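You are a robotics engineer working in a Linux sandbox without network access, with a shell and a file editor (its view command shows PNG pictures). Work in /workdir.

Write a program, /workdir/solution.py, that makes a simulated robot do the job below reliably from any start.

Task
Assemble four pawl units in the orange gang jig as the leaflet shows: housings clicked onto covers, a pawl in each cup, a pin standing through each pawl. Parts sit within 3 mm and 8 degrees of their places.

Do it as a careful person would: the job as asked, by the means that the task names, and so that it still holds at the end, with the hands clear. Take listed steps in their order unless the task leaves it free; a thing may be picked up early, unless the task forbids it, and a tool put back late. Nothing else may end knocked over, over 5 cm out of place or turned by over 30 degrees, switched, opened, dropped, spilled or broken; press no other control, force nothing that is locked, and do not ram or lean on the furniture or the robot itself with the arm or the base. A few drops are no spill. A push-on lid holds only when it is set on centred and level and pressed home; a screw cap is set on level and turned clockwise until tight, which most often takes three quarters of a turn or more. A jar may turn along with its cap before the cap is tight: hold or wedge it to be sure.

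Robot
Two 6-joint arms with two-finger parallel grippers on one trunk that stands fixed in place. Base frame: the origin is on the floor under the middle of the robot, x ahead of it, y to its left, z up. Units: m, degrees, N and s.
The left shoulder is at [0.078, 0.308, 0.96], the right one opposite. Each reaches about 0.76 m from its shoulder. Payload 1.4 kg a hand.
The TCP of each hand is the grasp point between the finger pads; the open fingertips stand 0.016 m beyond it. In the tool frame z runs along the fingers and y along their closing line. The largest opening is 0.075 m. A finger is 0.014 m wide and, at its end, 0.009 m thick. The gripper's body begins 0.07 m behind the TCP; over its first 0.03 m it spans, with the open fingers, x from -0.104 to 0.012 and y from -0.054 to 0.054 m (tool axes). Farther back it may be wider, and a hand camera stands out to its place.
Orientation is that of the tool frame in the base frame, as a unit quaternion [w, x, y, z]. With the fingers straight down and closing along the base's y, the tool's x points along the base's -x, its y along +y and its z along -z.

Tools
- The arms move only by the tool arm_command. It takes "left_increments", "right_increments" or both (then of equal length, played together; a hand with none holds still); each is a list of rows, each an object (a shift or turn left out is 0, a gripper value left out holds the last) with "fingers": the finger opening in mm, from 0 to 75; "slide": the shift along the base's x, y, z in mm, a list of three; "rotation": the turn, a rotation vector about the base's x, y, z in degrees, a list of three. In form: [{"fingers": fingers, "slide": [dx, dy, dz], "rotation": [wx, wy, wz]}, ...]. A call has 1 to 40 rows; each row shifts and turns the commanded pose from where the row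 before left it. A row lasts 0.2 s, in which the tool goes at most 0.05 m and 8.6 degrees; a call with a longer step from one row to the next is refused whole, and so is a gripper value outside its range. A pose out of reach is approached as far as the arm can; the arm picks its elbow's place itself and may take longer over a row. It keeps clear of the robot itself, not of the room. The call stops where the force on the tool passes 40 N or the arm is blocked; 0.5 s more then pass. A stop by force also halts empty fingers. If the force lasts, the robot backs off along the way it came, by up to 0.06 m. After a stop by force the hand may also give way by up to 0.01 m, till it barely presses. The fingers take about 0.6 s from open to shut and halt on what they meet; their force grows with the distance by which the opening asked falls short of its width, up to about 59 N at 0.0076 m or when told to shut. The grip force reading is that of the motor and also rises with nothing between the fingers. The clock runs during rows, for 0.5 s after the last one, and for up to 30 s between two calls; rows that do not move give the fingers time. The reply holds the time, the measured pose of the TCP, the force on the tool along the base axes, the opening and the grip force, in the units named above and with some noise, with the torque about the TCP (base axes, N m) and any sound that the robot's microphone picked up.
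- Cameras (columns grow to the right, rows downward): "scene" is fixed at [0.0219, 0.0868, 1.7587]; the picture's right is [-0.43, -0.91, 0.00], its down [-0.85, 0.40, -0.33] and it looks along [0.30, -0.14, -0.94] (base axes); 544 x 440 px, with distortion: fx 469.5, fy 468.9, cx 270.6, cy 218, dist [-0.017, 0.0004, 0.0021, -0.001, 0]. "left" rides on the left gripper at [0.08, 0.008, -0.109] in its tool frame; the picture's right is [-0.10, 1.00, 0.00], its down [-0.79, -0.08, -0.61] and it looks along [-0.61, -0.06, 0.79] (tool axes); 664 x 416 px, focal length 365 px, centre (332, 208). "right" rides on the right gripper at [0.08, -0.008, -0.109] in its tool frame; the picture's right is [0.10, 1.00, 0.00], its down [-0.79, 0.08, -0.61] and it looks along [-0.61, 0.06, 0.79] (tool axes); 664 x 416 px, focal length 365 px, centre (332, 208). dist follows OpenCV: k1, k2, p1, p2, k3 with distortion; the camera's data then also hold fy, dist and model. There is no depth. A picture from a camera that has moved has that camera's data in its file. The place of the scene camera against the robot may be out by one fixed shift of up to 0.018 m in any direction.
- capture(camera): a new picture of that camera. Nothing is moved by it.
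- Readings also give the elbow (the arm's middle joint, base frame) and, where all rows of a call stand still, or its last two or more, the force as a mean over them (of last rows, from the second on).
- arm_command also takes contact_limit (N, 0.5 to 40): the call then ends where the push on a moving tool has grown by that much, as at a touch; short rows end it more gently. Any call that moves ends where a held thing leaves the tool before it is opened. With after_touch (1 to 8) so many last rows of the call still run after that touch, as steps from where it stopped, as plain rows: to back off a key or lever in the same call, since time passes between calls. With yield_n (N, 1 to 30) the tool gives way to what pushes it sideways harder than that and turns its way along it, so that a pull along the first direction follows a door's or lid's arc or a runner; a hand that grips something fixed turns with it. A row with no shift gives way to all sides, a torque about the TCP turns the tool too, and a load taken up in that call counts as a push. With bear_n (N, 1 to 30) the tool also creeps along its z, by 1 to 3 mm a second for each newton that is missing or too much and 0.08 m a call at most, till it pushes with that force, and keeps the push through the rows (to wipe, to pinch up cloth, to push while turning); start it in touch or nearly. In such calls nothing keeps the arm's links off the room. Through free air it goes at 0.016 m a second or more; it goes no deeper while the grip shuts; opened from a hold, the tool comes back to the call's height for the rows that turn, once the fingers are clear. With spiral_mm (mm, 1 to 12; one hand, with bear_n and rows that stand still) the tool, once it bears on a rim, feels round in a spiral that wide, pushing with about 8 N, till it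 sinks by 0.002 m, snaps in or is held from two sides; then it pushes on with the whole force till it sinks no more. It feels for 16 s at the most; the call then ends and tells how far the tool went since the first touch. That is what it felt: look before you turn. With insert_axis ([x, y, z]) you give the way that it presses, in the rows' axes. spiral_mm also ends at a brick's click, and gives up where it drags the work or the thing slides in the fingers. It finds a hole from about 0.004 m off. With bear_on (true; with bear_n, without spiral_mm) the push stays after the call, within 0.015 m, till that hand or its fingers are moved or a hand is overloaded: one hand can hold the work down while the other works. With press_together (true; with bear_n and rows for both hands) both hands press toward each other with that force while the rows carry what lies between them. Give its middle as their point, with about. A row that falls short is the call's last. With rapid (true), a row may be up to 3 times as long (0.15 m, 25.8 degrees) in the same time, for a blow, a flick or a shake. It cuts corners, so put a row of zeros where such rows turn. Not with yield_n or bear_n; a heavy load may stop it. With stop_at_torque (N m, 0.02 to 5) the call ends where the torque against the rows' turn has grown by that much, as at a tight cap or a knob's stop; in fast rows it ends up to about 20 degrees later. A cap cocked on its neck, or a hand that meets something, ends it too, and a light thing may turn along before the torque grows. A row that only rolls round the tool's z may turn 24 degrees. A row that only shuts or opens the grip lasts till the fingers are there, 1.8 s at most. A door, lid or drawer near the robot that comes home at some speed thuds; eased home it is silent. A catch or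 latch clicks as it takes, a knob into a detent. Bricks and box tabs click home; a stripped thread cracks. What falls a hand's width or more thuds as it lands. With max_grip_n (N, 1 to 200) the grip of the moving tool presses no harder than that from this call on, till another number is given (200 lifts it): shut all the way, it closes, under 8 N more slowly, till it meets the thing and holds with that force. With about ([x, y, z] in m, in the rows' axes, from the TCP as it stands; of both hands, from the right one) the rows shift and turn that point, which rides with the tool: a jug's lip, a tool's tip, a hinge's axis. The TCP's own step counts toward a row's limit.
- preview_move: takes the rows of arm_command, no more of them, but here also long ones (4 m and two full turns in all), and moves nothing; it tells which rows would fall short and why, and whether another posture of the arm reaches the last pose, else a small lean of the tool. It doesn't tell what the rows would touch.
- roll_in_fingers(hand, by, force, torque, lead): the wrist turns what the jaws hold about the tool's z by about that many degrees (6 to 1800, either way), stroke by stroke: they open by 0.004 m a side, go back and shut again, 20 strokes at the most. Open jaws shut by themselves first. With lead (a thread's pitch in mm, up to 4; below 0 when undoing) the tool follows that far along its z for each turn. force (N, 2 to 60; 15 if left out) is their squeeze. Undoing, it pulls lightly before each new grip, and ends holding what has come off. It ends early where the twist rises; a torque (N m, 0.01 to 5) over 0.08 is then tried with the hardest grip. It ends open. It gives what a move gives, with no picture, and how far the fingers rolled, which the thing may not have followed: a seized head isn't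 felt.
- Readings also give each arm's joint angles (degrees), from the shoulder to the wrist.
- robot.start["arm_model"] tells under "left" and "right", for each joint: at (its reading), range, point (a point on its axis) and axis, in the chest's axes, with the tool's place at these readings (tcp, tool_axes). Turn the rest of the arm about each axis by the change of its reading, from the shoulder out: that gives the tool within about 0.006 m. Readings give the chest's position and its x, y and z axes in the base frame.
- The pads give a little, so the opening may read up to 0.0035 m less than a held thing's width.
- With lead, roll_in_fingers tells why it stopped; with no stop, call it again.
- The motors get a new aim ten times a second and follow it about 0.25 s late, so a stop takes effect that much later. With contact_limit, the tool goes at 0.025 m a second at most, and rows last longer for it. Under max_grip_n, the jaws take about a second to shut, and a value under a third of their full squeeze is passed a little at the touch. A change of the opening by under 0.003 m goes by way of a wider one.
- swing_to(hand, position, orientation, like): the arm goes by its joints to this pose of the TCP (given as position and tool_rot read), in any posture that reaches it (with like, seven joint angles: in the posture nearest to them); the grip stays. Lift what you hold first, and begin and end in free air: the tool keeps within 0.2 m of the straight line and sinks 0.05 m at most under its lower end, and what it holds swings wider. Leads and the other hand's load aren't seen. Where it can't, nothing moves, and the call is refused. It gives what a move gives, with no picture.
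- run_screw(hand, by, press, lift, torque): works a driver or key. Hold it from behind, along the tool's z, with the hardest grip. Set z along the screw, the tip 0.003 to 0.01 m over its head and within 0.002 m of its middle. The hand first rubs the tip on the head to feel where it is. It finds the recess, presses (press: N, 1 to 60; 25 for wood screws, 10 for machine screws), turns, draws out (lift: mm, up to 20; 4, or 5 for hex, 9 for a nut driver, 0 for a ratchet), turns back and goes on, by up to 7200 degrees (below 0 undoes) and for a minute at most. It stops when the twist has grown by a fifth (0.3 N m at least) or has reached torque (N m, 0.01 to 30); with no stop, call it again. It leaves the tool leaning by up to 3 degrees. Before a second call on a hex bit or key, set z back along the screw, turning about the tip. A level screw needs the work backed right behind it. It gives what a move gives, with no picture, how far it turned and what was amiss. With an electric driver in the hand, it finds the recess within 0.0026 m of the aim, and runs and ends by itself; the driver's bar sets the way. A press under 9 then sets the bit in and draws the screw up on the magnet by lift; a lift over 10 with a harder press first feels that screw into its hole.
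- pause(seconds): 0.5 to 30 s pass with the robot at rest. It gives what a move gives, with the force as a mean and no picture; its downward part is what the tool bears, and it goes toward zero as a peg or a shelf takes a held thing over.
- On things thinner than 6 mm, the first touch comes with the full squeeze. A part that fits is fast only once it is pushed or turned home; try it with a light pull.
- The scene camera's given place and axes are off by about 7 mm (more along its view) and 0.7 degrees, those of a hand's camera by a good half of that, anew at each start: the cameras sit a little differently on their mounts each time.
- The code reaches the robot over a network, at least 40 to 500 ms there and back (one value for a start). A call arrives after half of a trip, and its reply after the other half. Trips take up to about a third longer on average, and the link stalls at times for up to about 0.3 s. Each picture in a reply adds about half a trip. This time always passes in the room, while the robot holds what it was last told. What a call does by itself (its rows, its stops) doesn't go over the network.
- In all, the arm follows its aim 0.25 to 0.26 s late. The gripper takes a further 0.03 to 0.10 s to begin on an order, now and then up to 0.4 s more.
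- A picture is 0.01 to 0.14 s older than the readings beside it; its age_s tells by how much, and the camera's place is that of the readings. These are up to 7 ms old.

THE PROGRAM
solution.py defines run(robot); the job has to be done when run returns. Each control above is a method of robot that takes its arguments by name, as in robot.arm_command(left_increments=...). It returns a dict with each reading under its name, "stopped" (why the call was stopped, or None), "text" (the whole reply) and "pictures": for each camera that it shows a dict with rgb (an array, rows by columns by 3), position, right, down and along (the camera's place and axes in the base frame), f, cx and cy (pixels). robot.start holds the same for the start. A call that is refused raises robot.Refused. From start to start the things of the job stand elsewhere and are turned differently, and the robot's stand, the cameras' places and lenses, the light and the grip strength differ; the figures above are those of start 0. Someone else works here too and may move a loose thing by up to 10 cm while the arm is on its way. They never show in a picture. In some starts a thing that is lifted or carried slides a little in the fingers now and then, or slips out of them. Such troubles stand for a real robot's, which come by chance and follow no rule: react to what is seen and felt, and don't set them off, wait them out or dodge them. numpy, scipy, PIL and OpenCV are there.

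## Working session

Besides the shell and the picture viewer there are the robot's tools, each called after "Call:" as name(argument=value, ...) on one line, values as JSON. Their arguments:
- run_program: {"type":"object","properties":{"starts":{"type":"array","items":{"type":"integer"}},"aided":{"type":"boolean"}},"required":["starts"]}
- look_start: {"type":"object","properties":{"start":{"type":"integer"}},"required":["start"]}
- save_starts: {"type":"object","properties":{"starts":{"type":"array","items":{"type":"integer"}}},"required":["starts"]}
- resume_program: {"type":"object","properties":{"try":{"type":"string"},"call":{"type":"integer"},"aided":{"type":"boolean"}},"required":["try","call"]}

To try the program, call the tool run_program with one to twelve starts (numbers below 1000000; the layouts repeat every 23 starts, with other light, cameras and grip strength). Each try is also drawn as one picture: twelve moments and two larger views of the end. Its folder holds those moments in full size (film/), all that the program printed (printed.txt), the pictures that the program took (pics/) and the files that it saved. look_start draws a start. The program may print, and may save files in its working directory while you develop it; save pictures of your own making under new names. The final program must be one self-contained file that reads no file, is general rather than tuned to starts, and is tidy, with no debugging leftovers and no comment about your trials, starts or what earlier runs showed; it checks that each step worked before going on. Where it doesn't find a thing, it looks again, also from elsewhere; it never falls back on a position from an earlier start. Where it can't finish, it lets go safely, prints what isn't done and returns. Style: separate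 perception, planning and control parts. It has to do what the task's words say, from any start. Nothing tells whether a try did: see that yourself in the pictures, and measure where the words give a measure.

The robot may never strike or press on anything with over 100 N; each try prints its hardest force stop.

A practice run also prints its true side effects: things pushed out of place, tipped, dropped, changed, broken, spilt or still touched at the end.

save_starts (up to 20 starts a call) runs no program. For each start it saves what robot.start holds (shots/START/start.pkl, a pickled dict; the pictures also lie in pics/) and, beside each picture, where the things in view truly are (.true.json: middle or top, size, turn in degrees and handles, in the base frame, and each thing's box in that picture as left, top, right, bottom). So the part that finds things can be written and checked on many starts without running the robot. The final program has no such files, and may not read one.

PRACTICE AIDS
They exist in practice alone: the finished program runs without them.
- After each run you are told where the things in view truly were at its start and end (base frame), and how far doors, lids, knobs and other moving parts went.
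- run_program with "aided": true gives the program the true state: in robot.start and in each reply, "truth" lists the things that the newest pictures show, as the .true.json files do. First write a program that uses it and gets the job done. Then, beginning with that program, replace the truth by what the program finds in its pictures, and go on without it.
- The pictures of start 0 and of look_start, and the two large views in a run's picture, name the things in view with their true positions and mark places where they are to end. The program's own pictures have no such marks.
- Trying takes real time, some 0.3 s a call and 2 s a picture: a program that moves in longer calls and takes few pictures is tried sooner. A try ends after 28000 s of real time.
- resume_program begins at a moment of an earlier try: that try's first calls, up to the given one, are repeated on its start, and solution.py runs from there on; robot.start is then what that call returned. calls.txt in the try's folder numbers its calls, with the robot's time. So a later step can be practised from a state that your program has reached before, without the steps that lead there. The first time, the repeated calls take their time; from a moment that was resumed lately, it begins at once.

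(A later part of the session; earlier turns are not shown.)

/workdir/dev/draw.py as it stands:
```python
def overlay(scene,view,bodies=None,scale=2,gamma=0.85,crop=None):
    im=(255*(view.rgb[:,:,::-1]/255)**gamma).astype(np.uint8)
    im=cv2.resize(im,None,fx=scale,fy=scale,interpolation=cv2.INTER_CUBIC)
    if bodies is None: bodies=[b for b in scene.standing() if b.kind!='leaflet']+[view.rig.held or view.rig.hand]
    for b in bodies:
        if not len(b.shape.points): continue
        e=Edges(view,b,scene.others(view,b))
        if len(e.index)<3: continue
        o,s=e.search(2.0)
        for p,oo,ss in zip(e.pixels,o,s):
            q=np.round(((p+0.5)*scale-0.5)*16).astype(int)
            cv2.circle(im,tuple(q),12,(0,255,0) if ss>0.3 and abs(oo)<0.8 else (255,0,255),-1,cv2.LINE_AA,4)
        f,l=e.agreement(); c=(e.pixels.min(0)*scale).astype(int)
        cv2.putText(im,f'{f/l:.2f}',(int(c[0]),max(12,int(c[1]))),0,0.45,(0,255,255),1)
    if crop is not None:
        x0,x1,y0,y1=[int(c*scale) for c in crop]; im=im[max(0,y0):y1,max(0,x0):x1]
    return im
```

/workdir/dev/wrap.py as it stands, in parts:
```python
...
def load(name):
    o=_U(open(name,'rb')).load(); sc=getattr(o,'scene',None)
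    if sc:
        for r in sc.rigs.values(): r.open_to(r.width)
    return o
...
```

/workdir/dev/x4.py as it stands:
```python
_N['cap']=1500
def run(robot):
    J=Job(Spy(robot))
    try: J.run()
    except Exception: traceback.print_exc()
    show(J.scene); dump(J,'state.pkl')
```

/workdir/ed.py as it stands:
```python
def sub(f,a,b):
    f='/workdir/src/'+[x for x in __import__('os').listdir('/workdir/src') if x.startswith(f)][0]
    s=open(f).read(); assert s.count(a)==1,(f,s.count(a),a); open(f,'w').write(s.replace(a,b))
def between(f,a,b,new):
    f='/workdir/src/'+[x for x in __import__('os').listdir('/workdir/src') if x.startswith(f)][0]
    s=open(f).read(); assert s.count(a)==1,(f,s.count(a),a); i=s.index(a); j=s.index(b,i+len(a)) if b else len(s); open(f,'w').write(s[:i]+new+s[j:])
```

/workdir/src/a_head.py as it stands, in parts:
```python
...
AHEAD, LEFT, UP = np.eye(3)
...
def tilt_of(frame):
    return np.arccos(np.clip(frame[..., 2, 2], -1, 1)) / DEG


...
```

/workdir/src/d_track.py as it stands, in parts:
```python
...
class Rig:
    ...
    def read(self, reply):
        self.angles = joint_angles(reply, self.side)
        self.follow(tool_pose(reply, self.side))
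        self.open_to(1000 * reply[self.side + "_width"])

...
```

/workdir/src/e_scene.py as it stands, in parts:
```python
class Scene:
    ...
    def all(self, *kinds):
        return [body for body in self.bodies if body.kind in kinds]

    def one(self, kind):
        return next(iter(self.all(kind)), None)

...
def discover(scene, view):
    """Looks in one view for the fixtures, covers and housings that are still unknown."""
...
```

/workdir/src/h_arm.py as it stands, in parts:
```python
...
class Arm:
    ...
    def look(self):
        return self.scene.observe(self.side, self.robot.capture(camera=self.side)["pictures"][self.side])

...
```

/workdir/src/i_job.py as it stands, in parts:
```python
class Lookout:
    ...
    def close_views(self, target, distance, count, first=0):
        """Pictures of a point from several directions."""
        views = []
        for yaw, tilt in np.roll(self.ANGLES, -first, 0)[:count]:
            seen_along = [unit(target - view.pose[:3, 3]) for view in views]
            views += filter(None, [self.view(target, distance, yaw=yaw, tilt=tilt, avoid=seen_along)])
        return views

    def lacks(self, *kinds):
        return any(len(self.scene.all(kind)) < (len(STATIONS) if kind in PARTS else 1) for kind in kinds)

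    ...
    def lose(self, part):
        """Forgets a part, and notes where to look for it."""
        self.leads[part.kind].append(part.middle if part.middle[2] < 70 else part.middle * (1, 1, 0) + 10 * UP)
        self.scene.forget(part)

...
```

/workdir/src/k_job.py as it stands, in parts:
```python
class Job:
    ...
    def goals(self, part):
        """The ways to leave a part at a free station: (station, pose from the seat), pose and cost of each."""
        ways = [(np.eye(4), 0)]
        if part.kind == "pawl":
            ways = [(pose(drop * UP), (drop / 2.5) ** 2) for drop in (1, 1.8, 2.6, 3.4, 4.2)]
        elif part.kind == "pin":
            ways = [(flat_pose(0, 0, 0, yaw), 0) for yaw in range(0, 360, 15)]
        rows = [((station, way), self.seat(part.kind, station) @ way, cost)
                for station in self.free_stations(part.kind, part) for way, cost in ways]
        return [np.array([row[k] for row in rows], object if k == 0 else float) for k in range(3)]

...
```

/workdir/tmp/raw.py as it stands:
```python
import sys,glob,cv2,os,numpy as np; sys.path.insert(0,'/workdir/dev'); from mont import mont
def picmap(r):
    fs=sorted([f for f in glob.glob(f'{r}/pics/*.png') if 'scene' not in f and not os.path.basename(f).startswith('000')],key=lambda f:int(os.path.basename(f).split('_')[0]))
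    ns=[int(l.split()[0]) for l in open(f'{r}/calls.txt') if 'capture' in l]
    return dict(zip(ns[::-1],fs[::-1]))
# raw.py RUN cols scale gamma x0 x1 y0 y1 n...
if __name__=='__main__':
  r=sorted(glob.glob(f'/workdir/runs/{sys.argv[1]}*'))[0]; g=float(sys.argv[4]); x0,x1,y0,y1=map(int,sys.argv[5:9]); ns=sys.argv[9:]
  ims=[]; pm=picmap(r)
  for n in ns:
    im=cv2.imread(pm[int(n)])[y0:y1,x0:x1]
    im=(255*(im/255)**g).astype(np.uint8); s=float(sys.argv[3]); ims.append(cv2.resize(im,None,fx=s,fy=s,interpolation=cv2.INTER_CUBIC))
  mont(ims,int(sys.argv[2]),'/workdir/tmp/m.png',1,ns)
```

```bash
cd /workdir; cat src/h_arm.py; cat tmp/t115.py; cat mk.sh
```

```text
# ============================================================================
# Control
# ============================================================================

class Trouble(Exception):
    """A step did not work out; the job goes on from what is seen next."""


class Lag:
    """How far the joints rest behind their command.

    Its terms are an offset of the commanded pose as it is reckoned here, each joint's friction, and
    the friction's growth with load. The robot scatters each call's command anew.
    """

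    SCATTER = spread(0.55, 0.13)

    def __init__(self, chain):
        self.chain = chain
        self.terms = np.r_[np.zeros(6), 0.16, 0.18, 0.22, 0.22, 0.25, 0.2, 0, 0.024, np.zeros(4)] * DEG
        self.cov = np.diag(np.repeat([0, 0.06 * DEG, 0.008 * DEG], 6) ** 2)
        self.doubt(0.2, 0.05)

    def doubt(self, shift, angle):
        self.cov[:6, :6] += spread(shift, angle)

    def causes(self, joints, directions):
        return np.c_[np.linalg.inv(self.chain.jacobian(joints)), np.diag(directions),
                     np.diag(directions * np.abs(self.chain.loads(joints)))]

    def predict(self, joints, directions):
        """The lag of joints that have moved in the given directions; with none, the middle of their friction."""
        return self.causes(joints, directions) @ self.terms

    def learn(self, joints, steps, lags):
        """Takes in the lags of the joints that have clearly moved, and hands over the offset that they show."""
        moved = np.abs(steps) > 0.5 * DEG
        causes = self.causes(joints, np.sign(steps))[moved]
        noise = causes[:, :6] @ self.SCATTER @ causes[:, :6].T + (0.08 * DEG) ** 2 * np.eye(len(causes))
        expected = causes @ self.cov @ causes.T + noise
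        gain, bound = self.cov @ causes.T @ np.linalg.inv(expected), np.maximum(DEG, 2.5 * np.sqrt(np.diag(expected)))
        self.terms += gain @ np.clip(lags[moved] - causes @ self.terms, -bound, bound)
        self.cov -= gain @ causes @ self.cov
        self.doubt(0.03, 0.01)
        offset, self.terms = self.terms[:6], np.r_[np.zeros(6), self.terms[6:]]
        return offset


class Arm:
    """Moves one hand to true poses, making up for the soft joints."""

    SHOULDER, WRIST = 1, [3, 4]
    SETTLE = [{}] * 3

    def __init__(self, robot, scene, side):
        self.robot, self.scene, self.side, self.rig = robot, scene, side, scene.rigs[side]
        self.aim = self.sent = tool_pose(robot.start, side)
        self.lag, self.parked, self.gripped = Lag(self.rig.chain), False, 0.0

    def send(self, rows, **options):
        try:
            reply = self.robot.arm_command(**{self.side + "_increments": rows}, **options)
        except self.robot.Refused as refusal:
            self.aim = self.sent
            raise Trouble("a move was refused: %s" % refusal) from refusal
        self.sent = self.aim
        self.rig.read(reply)
        if self.rig.held and "snap" in reply["text"]:
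            self.rig.held.clicked = True
        return reply

    def command(self, rows, **options):
        """Plays rows. Where they are cut short, the arm first comes to rest, which shows its commanded pose."""
        reply = self.send(rows, **options)
        if reply["stopped"] or "out of reach" in reply["text"]:
            self.aim = self.sent = tool_pose(self.send(2 * self.SETTLE), self.side)
            self.lag.doubt(3, 0.5)
            raise Trouble("the arm was stopped: %s" % (reply["stopped"] or "out of reach"))
        return reply

    def lost_hold(self):
        return self.rig.width < max(self.gripped - 2.5, 0.9)

    def look(self):
        return self.scene.observe(self.side, self.robot.capture(camera=self.side)["pictures"][self.side])

    def aim_for(self, joints, directions):
        return self.rig.chain.forward(joints + self.lag.predict(joints, directions))

    def nudge(self, steps, rows=(), **options):
        """Moves some joints a little, and leaves the others in the middle of their friction."""
        self.command(self.rows_to(self.aim_for(self.rig.joints + steps, np.sign(steps))) + list(rows), **options)

    def fingers(self, width, **options):
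        self.nudge(np.zeros(6), [*self.SETTLE, {"fingers": float(width)}], **options)

    def carry(self, tool, **options):
        """Shuts the fingers, goes to a pose close by and opens them, all in one call so that the hand doesn't stray."""
        end, shut, opened = self.posture_for(tool), {"fingers": 0.0}, {"fingers": float(self.rig.width)}
        rows = [*self.rows_to(self.aim_for(self.rig.joints, np.zeros(6))), *self.SETTLE, shut, {}]
        self.command([*rows, *self.rows_along(end, True, 7), *self.SETTLE, opened], **options)

    def path(self, end, straight, pace):
        """Postures from here to `end` that start and stop gently, at most `pace` millimetres apart."""
        chain, start = self.rig.chain, self.rig.joints
        first, last, sweep = chain.forward(start), chain.forward(end), np.abs(end - start)[:4].max() / DEG
        for count in itertools.count(int(max(3, sweep / 3, 2.3 * np.sqrt(sweep)))):
            shares = np.sin(np.linspace(0, np.pi / 2, count + 1))[:, None] ** 2
            postures = start + shares * (end - start)
            if straight:
                turns = Rotation.from_rotvec(shares * rotvec(inv(first) @ last)).as_matrix()
                line = chain.inverse(pose(first[:3, 3] + shares * (last - first)[:3, 3], first[:3, :3] @ turns))
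                postures += np.nan_to_num(line - line[0] - shares * (line[-1] - line[0]))
            tools = chain.forward(postures)
            steps = inv(tools[:-1]) @ tools[1:]
            if np.linalg.norm(steps[:, :3, 3], axis=1).max() < pace \
                    and np.linalg.norm(rotvec(steps), axis=1).max() < min(7.2, pace / 3) * DEG:
                return postures[1:]

    def posture_for(self, tool):
        posture = self.rig.posture(tool)
        if not self.rig.chain.slack(posture) > 0.5:
            raise Trouble("a pose is out of reach")
        return posture

    def directions_to(self, end):
        return np.sign(end - self.rig.joints) * (np.abs(end - self.rig.joints) > 0.04 * DEG)

    def move(self, tool, straight=True, pace=15, touching=False):
        """Goes to a pose. A move that may end `touching` something tells nothing of the joints' lag."""
        start, end = self.rig.joints, self.posture_for(tool)
        rows, commanded = self.rows_along(end, straight, pace), end + self.lag.predict(end, self.directions_to(end))
        self.parked = False
        for first in range(0, len(rows), 39):
            reply = self.command(rows[first:first + 39] + [{}])
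        if not touching:
            offset = self.lag.learn(end, end - start, commanded - self.rig.joints)
            self.aim = self.sent = pose(self.aim[:3, 3] - offset[:3], rot(-offset[3:]) @ self.aim[:3, :3])
        return reply

    def rows_along(self, end, straight, pace):
        """Rows that bring the joints to a posture."""
        directions = self.directions_to(end)
        return [row for posture in self.path(end, straight, pace)
                for row in self.rows_to(self.aim_for(posture, directions))]

    def rows_to(self, aim):
        """Rows that take the commanded pose to a new one, in the robot's own smallest steps."""
        slide, rotation = (aim - self.aim)[:3, 3], rotvec(aim @ inv(self.aim)) / DEG
        count = int(max(np.linalg.norm(slide) / 49, np.linalg.norm(rotation) / 8.5)) + 1
        slide, rotation = np.round(slide / count, 1), np.round(rotation / count, 2)
        self.aim = pose(self.aim[:3, 3] + count * slide, rot(count * rotation * DEG) @ self.aim[:3, :3])
        return [{"slide": slide.tolist(), "rotation": rotation.tolist()} for _ in range(count)]

    def shift(self, offset, rows=1):
        """Shifts the commanded pose as it stands, so that each joint keeps its lag."""
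        self.command([row for _ in range(rows) for row in self.rows_to(pose(offset / rows) @ self.aim)])

    def levers(self, point):
        """How far a point of the tool shifts with each joint."""
        return self.rig.chain.jacobian(self.rig.links(self.rig.joints), point)[:3]

    def centre(self, target, point, across):
        """Turns the wrist till the shoulder alone would swing a point of the tool within `across` of a target."""
        tries = 0
        for _ in range(12):
            levers, miss = self.levers(point), target - apply(self.rig.tool(), point)
            wrist = np.linalg.solve(levers[:, [self.SHOULDER, *self.WRIST]], miss)[1:]
            offs = np.abs(wrist) * np.linalg.norm(levers[:, self.WRIST], axis=0)
            if np.linalg.norm(offs) < across or tries > 5:
                break
            steps, before = np.zeros(6), self.rig.joints
            steps[self.WRIST] = (offs > 0.6 * across) * (0.7 * wrist + 0.05 * DEG * tries * np.sign(wrist))
            self.nudge(steps)
            tries = 0 if (self.rig.joints - before) @ unit(steps) > 0.06 * DEG else tries + 1

    def swing(self, level, point, along):
        """Moves the shoulder alone till a point of the tool is within `along` of a level.

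        Returns whether it got there; where something holds it up, it stays in light touch with that.
        """
        lead = 0.0
        for _ in range(14):
            miss = level - apply(self.rig.tool(), point)[2]
            if abs(miss) < along or lead > 3.5:
                break
            step = (0.6 * miss + lead * np.sign(miss)) / self.levers(point)[2, self.SHOULDER]
            self.nudge(step * np.eye(6)[self.SHOULDER])
            left = level - apply(self.rig.tool(), point)[2]
            lead = 0.0 if abs(left - miss) > 0.7 else lead + 0.25 + lead / 2
        return lead <= 3.5

    def creep(self, tool, point, across, along):
        """Brings a point of the tool to within `across` and `along` the vertical of where a pose has it.

        Each joint's friction makes a short move by all of them stray, so wrist and shoulder take
        turns. Returns whether nothing held the hand up.
        """
        target, centred = apply(tool, point), False
        for _ in range(10):
            height = apply(self.rig.tool(), point)[2] - target[2]
            if abs(height) < along + 0.3 * centred:
                if centred:
                    break
                self.centre(target + height * UP, point, across)
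                centred = True
            else:
                drop = height / np.ceil(abs(height) / 3.5)
                if not centred:
                    self.centre(target + (height - drop / 2) * UP, point, max(across, 0.8))
                if not self.swing(target[2] + height - drop, point, along if drop == height else 1.5):
                    return False
        return True

    def travel(self, tool, fingers=None):
        """Goes to a pose over and around whatever is in the way; the fingers close before, or open after."""
        if fingers is not None and fingers < self.rig.width - 1:
            self.fingers(fingers)
        tools = plan_transit(self.scene, self.rig, tool)
        if tools is None:
            raise Trouble("no clear way was found")
        for waypoint in tools:
            far = np.linalg.norm((waypoint - self.rig.tool())[:2, 3]) > 10 or apart(waypoint, self.rig.tool())[1] > 5
            self.move(waypoint, not far, 42 if far else 25)
        if fingers is not None and fingers > self.rig.width + 1:
            self.fingers(fingers)

    def park(self):
        if not self.parked:
            self.travel(parking_pose(self.scene, self.rig))
            self.parked = True
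exec(open('/workdir/tmp/rp.py').read())
R=Rec('041_start115'); J=R.ck(30); sc=J.scene; jig=sc.one('jig')
cov=sc.all('cover')
for b in cov: sc.forget(b)
for st in (0,2): sc.put_on(Body('cover',None),jig,flat_pose(*STATIONS[st],SEATS['cover']+0.7),spread(0.5,1))
R.n=116; views=[]
for n in (125,127,129): views.append(R.upto(n))
t=time.process_time()
bare=[copy.copy(v) for v in views]
for v in bare: v.mask_out(sc.all('cover','housing'))
fr=fallen_poses(bare,'cover',np.array([436,6,10.])); print(time.process_time()-t)
for f in fr:
    b=Body('cover',f); sc.put_seen(b,f,views[-1],spread(3,6)); fit=Fit(sc,views,[b]); print(fmt(f),'->',fmt(fit.poses[b]),fit.shares[b],fit.lengths[b]); sc.forget(b)
b=sc.adopt(views,[('cover',f,spread(3,6)) for f in fr],0.55,300); print(b and fmt(b.pose))
cv2.imwrite('/workdir/tmp/m.png',np.hstack([overlay(sc,v)[:660] for v in views[:2]]))
dump(J,'/workdir/tmp/f115.pkl')
J.units[0]['cover'],J.units[2]['cover']=sc.all('cover')[:2]
for c in sc.all('cover')[:2]: c.loose=False
t=time.process_time()
_,pl,co=J.goals(b); mv=plan_move(sc,b,pl,co,[])
print(mv and (mv.side,mv.direct,mv.grasp.width,mv.opening,fmt(mv.goal),'lean',180-tilt_of(b.pose@mv.grasp.pose)),time.process_time()-t)
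#!/bin/bash
# mk.sh [experiment]: build solution.py; with an experiment file, add the development wrapper
cd /workdir; cat src/*.py > solution.py
if [ -n "$1" ]; then cat dev/draw.py dev/wrap.py dev/hooks.py "$@" >> solution.py; fi
python3 -m py_compile solution.py && wc -l solution.py
```

```bash
cd /workdir; cp -r src src_bak10; cat > tmp/e200.py <<'EOF'
from ed import *
sub('i_', '''        views = []
        for yaw, tilt in np.roll(self.ANGLES, -self.rounds, 0)[:3]:
            view = self.lacks(kind) and self.view(place * (1, 1, 0), 300, yaw=yaw, tilt=tilt)
            if view:
                discover(self.scene, view)
                views.append(view)
        if self.lacks(kind):
''', '''        views = self.close_views(place * (1, 1, 0) + 45 * UP, 255, 3, self.rounds)
        for view in views[::-1]:
            discover(self.scene, view)
        if self.lacks(kind):
''')
sub('k_', '''        if part.kind == "pawl":
            self.lookout.lose(part)
        else:
            arm.look()
''', '''        if part.kind == "pawl" or tilt_of(place) > 5:
            self.lookout.lose(part)
        else:
            arm.look()
''')
EOF
PYTHONPATH=. python3 tmp/e200.py; cat src/c_models.py | sed -n 1,140p; cat tmp/t42.py; cat tmp/rp.py
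```

```text
# The jig and the parts share their axes when assembled: x runs to the far, wavy edge, and the
# origin of a cover or housing lies on its post's axis, level with its lowest point.
PARTS = ("cover", "housing", "pawl", "pin")
PLATE = 15.9
STATIONS = ((52, -50), (52, 50), (-52, -50), (-52, 50))
SLOTS = (-66, -22, 22, 66)
RACK_FLOOR = 8
BOLT = (14, 82)
CUP = (-25.45, 16.97)
BODY_RADIUS = 29.03
RIM_HEIGHTS = {"cover": 17, "housing": 9}
BORE_TOPS = {"cover": 13.7, "housing": 34.35}
LUGS = ((39.9, 32.0), (34.7, 32.0), (30.5, -32.0), (11.87, -32.0), (-23.4, -21.88))
WAVE = np.c_[[33.3, 35.8, 37.5, 38.9, 39.9, 40.6, 40.6, 40.3, 40.3, 40.9, 41.7, 43.1, 44.3, 44.0],
             [-29, -25.5, -21.4, -16.3, -10.2, -3.1, 4.1, 10.2, 16.3, 19.4, 21.9, 24.4, 27, 29]]
PAWL_FLANK = np.array([(8.9, 1.5), (7.5, 2.4), (4.2, 4.2), (1.6, 5.7), (-1.8, 5.9), (-4.3, 7.55),
                       (-5.73, 7.5), (-5.0, 3.4), (-5.7, 1.75)])
PAWL_CORNERS = ((9.57, 0, 0), (-5.73, 7.5, 0), (-5.73, -7.5, 0))
PAWL_PLATE, PAWL_HEIGHT = 3.16, 9.52
PIN_LENGTH = 25.0
# The bench top (near right corner, far left corner) from the pin rack that is bolted to it.
BENCH = ((-300, -350), (410, 750))
# Where each part rests: covers and housings above the table, pawls and pins above the housing's origin.
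SEATS = {"cover": PLATE + 1.5, "housing": PLATE + 20.8, "pawl": 9.3, "pin": 3.8}

# A way to hold a part: the tool's pose in the part's axes as the fingers begin to close and once they
# have squared it up, the width between the pads, and a point of the part that they centre.
Grasp = collections.namedtuple("Grasp", "pose settled width pinch cost")

# Sections of a finger as it shows in pictures: z, back, front, and the inner and outer face beyond half the opening.
FINGER = ((-60, -80, 6.45, 5.1, 25), (-52.9, -72.1, 6.45, 5.1, 25),
          (-10.2, -27.9, 5.9, 0.54, 7.54), (16, -6.3, 6, 0, 2.7))


def finger_solids(sections, opening):
    for sign in (1, -1):
        rings = [box(back, front, *sorted(sign * (opening / 2 + np.array(faces))))
                 for _, back, front, *faces in sections]
        for k in range(len(rings) - 1):
            yield Solid(rings[k], sections[k][0], sections[k + 1][0], rings[k + 1],
                        side="finger" if k else None)


def hand_shape():
    palm = Solid(box(-104, 12, -29, 29), -75, -57)
    return Jaws([*finger_solids(FINGER, Jaws.GAP), palm], 0.8, 1.5, "dark")


def jig_shape():
    solids = [Solid(box(-101.85, 101.85, -99.9, 99.9), 0, PLATE - 0.7, rim="orange")]
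    upright = functools.partial(Solid, z0=PLATE - 0.7, side="on orange")
    solids += [upright(circle(x, y, 3.8, 16), z1=PLATE + 0.8) for x, y in grid((-94, 94), (-92, 92))]
    for x, y in STATIONS:
        solids += [
            upright(circle(x, y, 12.8), z1=PLATE + 14),
            upright(box(x + 13.3, x + 20.75, y - 11.7, y + 11.7), z1=PLATE + 13.4),
            upright(circle(x - 27.67, y + 18.44, 3.08, 12), z1=PLATE + 19.7, rim="white"),
            Solid(circle(x, y, 8.58), PLATE + 14, PLATE + 29.6, side="any"),
            Solid(circle(x, y, 8.58), PLATE + 29.6, PLATE + 34.8, circle(x, y, 5.3), rim="white")]
        for guide in ((x + 21.17, y + 32.2), (x + 21.17, y - 32.2)):
            solids += [
                upright(circle(*guide, 2.41, 12), z1=PLATE + 22.4),
                Solid(circle(*guide, 2.41, 12), PLATE + 22.4, PLATE + 27.9, circle(*guide, 0.5, 12),
                      side="any")]
    return Shape(solids, 0.9, 1.5)


def bolted_strip():
    bolts = [Solid(circle(BOLT[0], y, 4, 16), 7.2, 8.6, side="dark") for y in (-BOLT[1], BOLT[1])]
    return [Solid(box(-19.87, 19.87, -87.93, 87.93), 0, 7.2, rim="blue"), *bolts]


def strip_shape():
    solids = bolted_strip() + [Solid(box(-19.3, 19.3, -87.3, 87.3), 7, 8)]
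    for y in SLOTS:
        solids += [Solid(circle(0, y, 4.5, 16), 8, 16, side="any"), Solid(circle(0, y, 1.2, 8), 16, 20)]
    return Shape(solids, 0.5, 1.5)


def rack_shape():
    solids = bolted_strip() + [Solid(box(-8, 8, -80, 80), 7.2, 16.8, rim="any")]
    solids += [Solid(circle(0, y, 2.25, 12), RACK_FLOOR, 16.8, rim="blue", bore=True) for y in SLOTS]
    return Shape(solids, 0.5, 1.5)


def leaflet_shape():
    """The stand, with the origin in the middle of its front foot."""
    foot = Solid(np.roll(box(0, 30, -210, 210), 2, 0), 0, 1, rim="white", marked=3)
    return Shape([Solid(box(8, 193, -202, 202), 0, 267, box(92, 101, -202, 202)), foot], 4, 8)


def lug_solids(places, z0, z1, around=(0, 0), side=None):
    for x, y in places:
        outward = unit((0, y) if x > 0 else np.subtract((x, y), around))
        heading = np.arctan2(outward[1], outward[0]) / DEG
        end = arc(x, y, 2.3, heading - 90, heading + 90, 7)
        yield Solid(np.vstack([end[0] - 3.2 * outward, end, end[-1] - 3.2 * outward]), z0, z1, rim="white", side=side)
        yield Solid(circle(x, y, 0.86, 6), z0, z1, rim="white", bore=True)


def shell_solids(z0, z1, lip_z0, lip_heights):
    """The plate that cover and housing share, and its wavy edge."""
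    heights = np.interp(WAVE[:, 1], np.linspace(-29, 29, 5), lip_heights)
    yield Solid(np.vstack([arc(0, 0, BODY_RADIUS - 1, 90, 270, 25), WAVE * (1, 0.965) - (1.5, 0)]), z0, z1)
    yield Solid(np.vstack([WAVE, WAVE[::-1] - (2, 0)]), lip_z0, np.r_[heights, heights[::-1]],
                rim="white", marked=len(WAVE) - 1)


def wall_outline(left_end, right_end):
    outer, inner = (np.vstack([[(left_end, r)], arc(0, 0, r, 90, 270, 25), [(right_end, -r)]])
                    for r in (BODY_RADIUS, BODY_RADIUS - 1.5))
    return np.vstack([outer, inner[::-1]])


def cover_shape():
    return Shape([*shell_solids(11.5, 13.7, 13.5, (15.6, 16.7, 17.0, 16.6, 17.8)),
                  Solid(wall_outline(44, 33), 11.5, 18.4, rim="white", marked=26),
                  *lug_solids((*LUGS, (-20.07, 25.07)), 15.3, 18.3),
                  Solid(circle(0, 0, 9.65), 11, 13.7, rim="white", bore=True)], 0.5, 1.2, "pale")


def housing_shape():
    return Shape([*shell_solids(0, 7.5, 0, (8.9, 8.2, 8.0, 8.25, 7.4)),
                  Solid(wall_outline(25, 25), 0, 7.95, rim="white", marked=26),
                  *lug_solids(LUGS, 0, 2.95),
                  *lug_solids(((-21.84, 30.37), (-37.4, 23.88), (-36.75, 9.05)), 7.4, 14.35, CUP, "neutral"),
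                  Solid(circle(0, 0, 11.22), 7, 34.35, rim="white"),
                  Solid(circle(*CUP, 12.25), 6.5, 15.3, rim="white", side="neutral"),
                  Solid(circle(0, 0, 9.77), 0, 34.35, rim="white", bore=True),
                  Solid(circle(*CUP, 10.81), 9.3, 15.3, rim="white", bore=True),
                  Solid(circle(*CUP, 1.5, 12), 0, 9.3, rim="white", bore=True)], 0.5, 1.2, "pale")


def pawl_shape():
    """The pawl stands on its flat side, with the broad lobe along x."""
    outline = np.vstack([[(9.57, 0)], PAWL_FLANK, [(-5.93, 0)], PAWL_FLANK[::-1] * (1, -1)])
    return Shape([Solid(outline, 0, PAWL_PLATE, side="grey"),
                  Solid(circle(0, 0, 3.8, 20), PAWL_PLATE, PAWL_HEIGHT, side="grey")], 0.25, 0.7, "dark")


exec(open('/workdir/tmp/rp.py').read())
cases=[('115',328),('103',172),('117',111),('119',192),('119',243),('119',341)]
rows=[]
for s,n in cases:
    J=load(f'/workdir/runs/042_start{s}/ck{n}.pkl'); rows.append(np.hstack([cv2.resize(v.rgb[:330,:,::-1].astype(np.uint8),None,fx=0.8,fy=0.8) for v in J.scene.views[-3:]]))
cv2.imwrite('/workdir/tmp/m.png',np.vstack(rows))
exec(open('/workdir/tmp/ld.py').read())
import re
sys.path.insert(0,'/workdir/tmp')
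from raw import picmap
class Rec:
    """replays the perception of a recorded run from a checkpoint"""
    def __init__(s,run):
        s.r=sorted(glob.glob(f'/workdir/runs/{run}*'))[0]; s.pm=picmap(s.r); s.raw={}
        f=open(s.r+'/raw.pkl','rb')
        try:
            while 1: d=pickle.load(f); s.raw[d['n']]=d
        except EOFError: pass
        s.lines=[(int(l[1:].split()[0]),l.split('] ',1)[1].strip()) for l in open(s.r+'/log.txt') if re.match(r'\[\d+ \d+s\] ',l)]
        s.w={}
        for n,l in s.lines:
            if l.startswith('fingers'): s.w[n]=float(l.split()[2])
            elif l.startswith('move'): s.w[n]=float(l.split()[-1])
        s.cks=sorted(int(os.path.basename(f)[2:-4]) for f in glob.glob(s.r+'/ck*.pkl'))
    def ck(s,n):
        s.n=max(c for c in s.cks if c<=n); s.J=load(f'{s.r}/ck{s.n}.pkl'); s.sc=s.J.scene; return s.J
    def pic(s,n):
        f=s.pm[n]; d=json.load(open(f.replace('.png','.json'))); d['rgb']=cv2.imread(f)[:,:,::-1].copy()
        return os.path.basename(f).split('_')[1][:-4],d
    def step(s):
        s.n+=1; n=s.n
        if n in s.pm: return s.sc.observe(*s.pic(n))
        d=s.raw.get(n)
        if d:
            rig=s.sc.rigs[d['side']]; rig.angles=np.delete(d['qa'],2)*DEG; rig.follow(d['read'])
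            if n in s.w: rig.open_to(s.w[n])
            if d['fing']: rig.unsettle(0.3)
    def upto(s,n):
        v=None
        while s.n<n: v=s.step() or v
        return v
    def find(s,pat): return [(n,l) for n,l in s.lines if re.search(pat,l)]
def fmt(x): return f"{x[:3,3].round(1)} yaw {yaw_of(x):.1f} tilt {float(tilt_of(x)):.1f}"
```

```bash
cd /workdir; ./mk.sh; grep -n "def even_leans" -A10 src/*.py; cat tmp/ld.py; cat > tmp/t43.py <<'EOF'
exec(open('/workdir/tmp/rp.py').read())
cases=[('115',328),('119',243),('119',341)]
rows=[]
for s,n in cases:
    J=load(f'/workdir/runs/042_start{s}/ck{n}.pkl'); sc=J.scene
    print(s,n,J.lookout.leads['housing'],len(sc.all('housing')),len(sc.all('cover')), sc.one('jig').middle)
    rows.append(np.hstack([cv2.resize(v.rgb[:330,:,::-1].astype(np.uint8),None,fx=0.7,fy=0.7) for v in J.scene.views[-4:]]))
cv2.imwrite('/workdir/tmp/m.png',np.vstack(rows))
EOF
export OMP_NUM_THREADS=1 OPENBLAS_NUM_THREADS=1; python3 tmp/t43.py
```

```text
2900 solution.py
src/a_head.py:61:def even_leans(count, most):
src/a_head.py-62-    """Rotations that take the vertical to evenly spread directions, up to `most` degrees from it."""
src/a_head.py-63-    return turn(UP, 2.39996 * np.arange(count)) @ turn(LEFT, np.arccos(np.linspace(1, np.cos(most * DEG), count)))
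src/a_head.py-64-
src/a_head.py-65-
src/a_head.py-66-def pose(position=(0, 0, 0), rotation=np.eye(3)):
src/a_head.py-67-    result = np.zeros(np.broadcast_shapes(np.shape(position)[:-1], np.shape(rotation)[:-2]) + (4, 4))
src/a_head.py-68-    result[..., :3, :3], result[..., :3, 3], result[..., 3, 3] = rotation, position, 1
src/a_head.py-69-    return result
src/a_head.py-70-
src/a_head.py-71-
exec(open('/workdir/dev/lib.py').read())
import os; os.chdir('/workdir/tmp')
exec(open('/workdir/dev/wrap.py').read())
SAVE=False
def grow(sc):
    for r in sc.rigs.values():
        if r.bloom.size<len(CUES):
            old=r.bloom.values; sc.belief.drop(r.bloom); r.bloom=Values(np.r_[old,np.zeros(len(CUES)-len(old))]); sc.belief.tie(r.bloom,0.3**2*np.eye(len(CUES)))
115 328 [array([341.3 , -74.82,  10.  ]), array([ 300.67, -263.35,   20.6 ])] 3 4 [380.79 -27.47  25.6 ]
119 243 [array([385.16, 175.22,  10.  ])] 3 4 [395.96 108.94  25.62]
119 341 [array([385.16, 175.22,  10.  ]), array([421.44,  99.78,  10.  ])] 2 4 [395.8  108.92  25.63]
```

View /workdir/tmp/m.png

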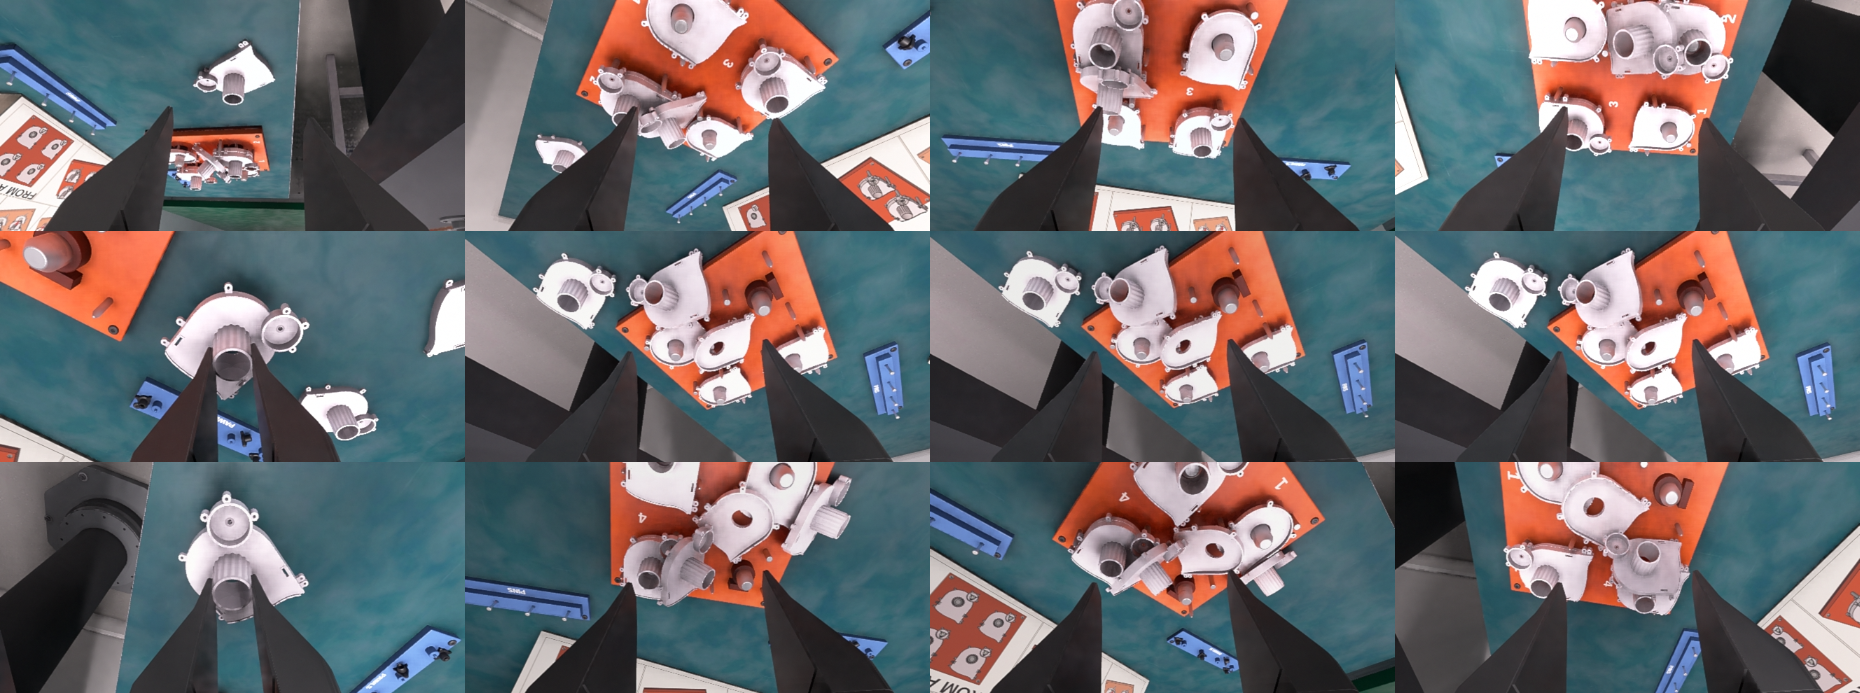

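```bash
cd /workdir; ./mk.sh dev/x4.py; python3 -c "print([(s,s%23) for s in (105,106,107,108,109,111,113,114,116,120,121,122,123,124,125,126,127,128,129,130,131,132)])"
```

```text
3039 solution.py
[(105, 13), (106, 14), (107, 15), (108, 16), (109, 17), (111, 19), (113, 21), (114, 22), (116, 1), (120, 5), (121, 6), (122, 7), (123, 8), (124, 9), (125, 10), (126, 11), (127, 12), (128, 13), (129, 14), (130, 15), (131, 16), (132, 17)]
```

Call:
run_program(starts=[105,106,107,108,109,111])

```text
start 105: the program ran to its end; ended at 1780 s after 960 calls; force stops 0; side effects: none; picture: runs/043_start105/film.png
truly, at the start (base frame, m): small cover middle [0.259, -0.18, 0.75], turned 2.0 degrees; pivot pin middle [0.495, -0.184, 0.76], turned -90.0 degrees; small cover middle [0.481, -0.405, 0.75], turned 175.0 degrees; pivot pin middle [0.495, -0.228, 0.76], turned -90.0 degrees; small cover middle [0.477, -0.081, 0.75], turned -53.0 degrees; hub pawl middle [0.497, 0.168, 0.761], turned -10.0 degrees; pivot pin middle [0.495, -0.272, 0.76], turned -90.0 degrees; small cover middle [0.314, -0.316, 0.75], turned -155.0 degrees; hub pawl middle [0.501, 0.113, 0.755], turned 23.0 degrees; pivot pin middle [0.495, -0.316, 0.76], turned -90.0 degrees; small housing middle [0.328, 0.192, 0.757], turned 174.0 degrees; small housing middle [0.27, 0.353, 0.757], turned -41.0 degrees; small housing middle [0.63, 0.272, 0.757], turned -78.0 degrees; small housing middle [0.414, 0.379, 0.757], turned 115.0 degrees; leaflet middle [0.677, -0.065, 0.873], turned -80.0 degrees
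truly, at the end (base frame, m): small cover middle [0.4, 0.02, 0.767], turned 1.0 degrees; pivot pin middle [0.366, 0.036, 0.793], turned 149.0 degrees; small cover middle [0.296, 0.02, 0.767], turned -2.0 degrees; pivot pin middle [0.263, 0.037, 0.793], turned -45.0 degrees; small cover middle [0.4, -0.08, 0.767], turned 0.0 degrees; hub pawl middle [0.368, 0.036, 0.791], turned 2.0 degrees; pivot pin middle [0.367, -0.063, 0.793], turned -165.0 degrees; small cover middle [0.296, -0.08, 0.767], turned 1.0 degrees; hub pawl middle [0.265, -0.064, 0.791], turned 0.0 degrees; pivot pin middle [0.263, -0.064, 0.793], turned -75.0 degrees; small housing middle [0.394, 0.02, 0.794], turned 2.0 degrees; small housing middle [0.291, -0.08, 0.794], turned 0.0 degrees; small housing middle [0.394, -0.08, 0.794], turned 0.0 degrees; small housing middle [0.291, 0.02, 0.794], turned -1.0 degrees

start 106: the program ran to its end; ended at 1840 s after 839 calls; force stops 0; side effects: none; picture: runs/043_start106/film.png
truly, at the start (base frame, m): small cover middle [0.434, -0.409, 0.75], turned 8.0 degrees; hub pawl middle [0.557, 0.305, 0.753], turned -94.0 degrees; pivot pin middle [0.545, -0.134, 0.76], turned -90.0 degrees; small cover middle [0.321, -0.245, 0.75], turned -92.0 degrees; hub pawl middle [0.546, 0.26, 0.761], turned -50.0 degrees; pivot pin middle [0.545, -0.178, 0.76], turned -90.0 degrees; small cover middle [0.433, -0.167, 0.75], turned -43.0 degrees; hub pawl middle [0.547, 0.218, 0.761], turned -10.0 degrees; pivot pin middle [0.545, -0.222, 0.76], turned -90.0 degrees; small cover middle [0.696, -0.283, 0.75], turned 5.0 degrees; hub pawl middle [0.557, 0.156, 0.753], turned 58.0 degrees; pivot pin middle [0.545, -0.266, 0.76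], turned -90.0 degrees; small housing middle [0.336, 0.242, 0.757], turned -150.0 degrees; small housing middle [0.459, 0.237, 0.757], turned 174.0 degrees; small housing middle [0.324, 0.363, 0.757], turned -178.0 degrees; small housing middle [0.45, 0.399, 0.757], turned 140.0 degrees
truly, at the end (base frame, m): small cover middle [0.346, 0.07, 0.767], turned 1.0 degrees; hub pawl middle [0.417, -0.014, 0.791], turned 1.0 degrees; small cover middle [0.45, 0.07, 0.767], turned 3.0 degrees; pivot pin middle [0.312, -0.014, 0.793], turned -180.0 degrees; small cover middle [0.449, -0.03, 0.767], turned 0.0 degrees; hub pawl middle [0.418, 0.085, 0.791], turned 3.0 degrees; small cover middle [0.346, -0.03, 0.767], turned 2.0 degrees; hub pawl middle [0.314, -0.014, 0.791], turned 1.0 degrees; small housing middle [0.341, -0.03, 0.794], turned 1.0 degrees; small housing middle [0.444, 0.07, 0.794], turned 3.0 degrees; small housing middle [0.341, 0.07, 0.794], turned 1.0 degrees; small housing middle [0.444, -0.03, 0.794], turned 1.0 degrees

start 107: the program ran to its end; ended at 1482 s after 889 calls; force stops 0; side effects: none; picture: runs/043_start107/film.png
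truly, at the start (base frame, m): small cover middle [0.334, -0.097, 0.75], turned 111.0 degrees; hub pawl middle [0.531, 0.353, 0.753], turned -88.0 degrees; small cover middle [0.342, -0.254, 0.75], turned -62.0 degrees; hub pawl middle [0.546, 0.31, 0.761], turned -50.0 degrees; small cover middle [0.531, 0.017, 0.75], turned -176.0 degrees; hub pawl middle [0.547, 0.268, 0.761], turned -10.0 degrees; small cover middle [0.458, -0.353, 0.75], turned -136.0 degrees; hub pawl middle [0.555, 0.216, 0.755], turned 41.0 degrees; small housing middle [0.332, 0.264, 0.757], turned -178.0 degrees; small housing middle [0.372, 0.451, 0.757], turned -118.0 degrees; small housing middle [0.453, 0.222, 0.757], turned 107.0 degrees; small housing middle [0.661, 0.338, 0.757], turned -8.0 degrees
truly, at the end (base frame, m): small cover middle [0.449, 0.02, 0.767], turned -1.0 degrees; hub pawl middle [0.315, 0.136, 0.791], turned 1.0 degrees; small cover middle [0.346, 0.12, 0.767], turned 1.0 degrees; hub pawl middle [0.314, 0.036, 0.791], turned 2.0 degrees; pivot pin middle [0.312, 0.036, 0.793], turned -90.0 degrees; small cover middle [0.346, 0.02, 0.767], turned 2.0 degrees; hub pawl middle [0.419, 0.137, 0.791], turned 0.0 degrees; pivot pin middle [0.313, 0.136, 0.793], turned -104.0 degrees; small cover middle [0.45, 0.12, 0.767], turned -1.0 degrees; hub pawl middle [0.418, 0.037, 0.791], turned -1.0 degrees; pivot pin middle [0.417, 0.137, 0.793], turned -89.0 degrees; small housing middle [0.444, 0.02, 0.794], turned -1.0 degrees; small housing middle [0.341, 0.12, 0.794], turned 1.0 degrees; small housing middle [0.445, 0.12, 0.794], turned 0.0 degrees; small housing middle [0.341, 0.02, 0.794], turned 2.0 degrees
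Trouble: a pawl is not where it was.

start 108: the program ran to its end; ended at 1434 s after 804 calls; force stops 0; side effects: none; picture: runs/043_start108/film.png
truly, at the start (base frame, m): small cover middle [0.422, -0.474, 0.75], turned 18.0 degrees; pivot pin middle [0.545, -0.184, 0.76], turned -90.0 degrees; small cover middle [0.348, -0.369, 0.75], turned -93.0 degrees; hub pawl middle [0.546, 0.21, 0.761], turned -50.0 degrees; pivot pin middle [0.545, -0.228, 0.76], turned -90.0 degrees; small cover middle [0.383, -0.263, 0.75], turned -24.0 degrees; hub pawl middle [0.557, 0.174, 0.753], turned 1.0 degrees; small cover middle [0.702, -0.295, 0.75], turned 92.0 degrees; hub pawl middle [0.558, 0.118, 0.753], turned 45.0 degrees; pivot pin middle [0.545, -0.316, 0.76], turned -90.0 degrees; small housing middle [0.346, 0.152, 0.757], turned -9.0 degrees; small housing middle [0.307, 0.295, 0.757], turned -22.0 degrees; small housing middle [0.469, 0.128, 0.757], turned 146.0 degrees; small housing middle [0.429, 0.318, 0.757], turned 172.0 degrees
truly, at the end (base frame, m): small cover middle [0.346, 0.02, 0.767], turned 1.0 degrees; hub pawl middle [0.418, 0.036, 0.791], turned 2.0 degrees; pivot pin middle [0.313, 0.036, 0.793], turned -14.0 degrees; small cover middle [0.449, 0.02, 0.767], turned 3.0 degrees; hub pawl middle [0.314, -0.065, 0.791], turned 2.0 degrees; pivot pin middle [0.417, -0.064, 0.793], turned -60.0 degrees; small cover middle [0.45, -0.08, 0.767], turned 0.0 degrees; hub pawl middle [0.314, 0.036, 0.791], turned 1.0 degrees; small cover middle [0.346, -0.08, 0.767], turned 2.0 degrees; hub pawl middle [0.419, -0.064, 0.791], turned 0.0 degrees; small housing middle [0.341, -0.08, 0.794], turned 2.0 degrees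; small housing middle [0.444, 0.02, 0.794], turned 2.0 degrees; small housing middle [0.341, 0.02, 0.794], turned 1.0 degrees; small housing middle [0.445, -0.08, 0.794], turned 0.0 degrees
Trouble: a cover is not where it was.

start 109: the program ran to its end; ended at 1958 s after 1085 calls; force stops 0; side effects: none; picture: runs/043_start109/film.png
truly, at the start (base frame, m): small cover middle [0.316, -0.159, 0.75], turned 14.0 degrees; hub pawl middle [0.53, 0.342, 0.753], turned -68.0 degrees; pivot pin middle [0.545, -0.084, 0.76], turned -90.0 degrees; small cover middle [0.442, -0.287, 0.75], turned -39.0 degrees; hub pawl middle [0.546, 0.31, 0.761], turned -50.0 degrees; pivot pin middle [0.545, -0.128, 0.76], turned -90.0 degrees; small cover middle [0.436, -0.145, 0.75], turned 20.0 degrees; hub pawl middle [0.547, 0.268, 0.761], turned -8.0 degrees; pivot pin middle [0.545, -0.172, 0.76], turned -90.0 degrees; small cover middle [0.633, -0.236, 0.75], turned -152.0 degrees; hub pawl middle [0.546, 0.212, 0.753], turned 26.0 degrees; pivot pin middle [0.545, -0.216, 0.76], turned -90.0 degrees; small housing middle [0.334, 0.245, 0.757], turned 37.0 degrees; small housing middle [0.572, 0.066, 0.757], turned -168.0 degrees; small housing middle [0.326, 0.42, 0.757], turned -160.0 degrees; small housing middle [0.446, 0.396, 0.757], turned 44.0 degrees
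truly, at the end (base frame, m): small cover middle [0.346, 0.02, 0.767], turned 1.0 degrees; hub pawl middle [0.419, 0.037, 0.791], turned -1.0 degrees; pivot pin middle [0.418, 0.037, 0.793], turned -35.0 degrees; small cover middle [0.345, 0.12, 0.767], turned 2.0 degrees; hub pawl middle [0.314, 0.036, 0.791], turned 1.0 degrees; pivot pin middle [0.312, 0.036, 0.793], turned -15.0 degrees; small cover middle [0.45, 0.019, 0.767], turned -1.0 degrees; hub pawl middle [0.314, 0.136, 0.791], turned 2.0 degrees; pivot pin middle [0.312, 0.136, 0.793], turned -121.0 degrees; small cover middle [0.45, 0.12, 0.767], turned -2.0 degrees; hub pawl middle [0.419, 0.138, 0.791], turned -2.0 degrees; pivot pin middle [0.417, 0.138, 0.793], turned -1.0 degrees; small housing middle [0.445, 0.12, 0.794], turned -2.0 degrees; small housing middle [0.34, 0.12, 0.794], turned 2.0 degrees; small housing middle [0.445, 0.02, 0.794], turned -1.0 degrees; small housing middle [0.341, 0.02, 0.794], turned 1.0 degrees
Trouble: a cover is not where it was.
Trouble: a pawl does not sit well.

start 111: the program ran to its end; ended at 1886 s after 1181 calls; force stops 0; side effects: none; picture: runs/043_start111/film.png
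truly, at the start (base frame, m): small cover middle [0.29, -0.119, 0.75], turned -33.0 degrees; hub pawl middle [0.556, 0.346, 0.753], turned -94.0 degrees; pivot pin middle [0.545, -0.084, 0.76], turned -90.0 degrees; small cover middle [0.359, -0.29, 0.75], turned -100.0 degrees; hub pawl middle [0.531, 0.298, 0.752], turned -39.0 degrees; pivot pin middle [0.545, -0.128, 0.76], turned -90.0 degrees; small cover middle [0.422, -0.152, 0.75], turned -42.0 degrees; hub pawl middle [0.547, 0.268, 0.761], turned -10.0 degrees; pivot pin middle [0.545, -0.172, 0.76], turned -90.0 degrees; small cover middle [0.558, 0.028, 0.75], turned 31.0 degrees; hub pawl middle [0.548, 0.211, 0.753], turned 32.0 degrees; small housing middle [0.331, 0.247, 0.757], turned -14.0 degrees; small housing middle [0.314, 0.362, 0.757], turned -107.0 degrees; small housing middle [0.447, 0.26, 0.757], turned 17.0 degrees; small housing middle [0.43, 0.434, 0.757], turned -97.0 degrees
truly, at the end (base frame, m): small cover middle [0.345, 0.02, 0.767], turned 0.0 degrees; hub pawl middle [0.314, 0.037, 0.791], turned 0.0 degrees; small cover middle [0.45, 0.12, 0.767], turned 3.0 degrees; hub pawl middle [0.418, 0.135, 0.791], turned 3.0 degrees; pivot pin middle [0.417, 0.037, 0.793], turned 129.0 degrees; small cover middle [0.346, 0.12, 0.767], turned 2.0 degrees; hub pawl middle [0.419, 0.037, 0.791], turned 5.0 degrees; pivot pin middle [0.313, 0.135, 0.793], turned -15.0 degrees; small cover middle [0.45, 0.02, 0.767], turned 0.0 degrees; hub pawl middle [0.315, 0.136, 0.791], turned 2.0 degrees; pivot pin middle [0.416, 0.134, 0.793], turned 15.0 degrees; small housing middle [0.445, 0.119, 0.794], turned 3.0 degrees; small housing middle [0.445, 0.02, 0.794], turned 0.0 degrees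; small housing middle [0.34, 0.02, 0.794], turned 0.0 degrees; small housing middle [0.341, 0.12, 0.794], turned 2.0 degrees
```

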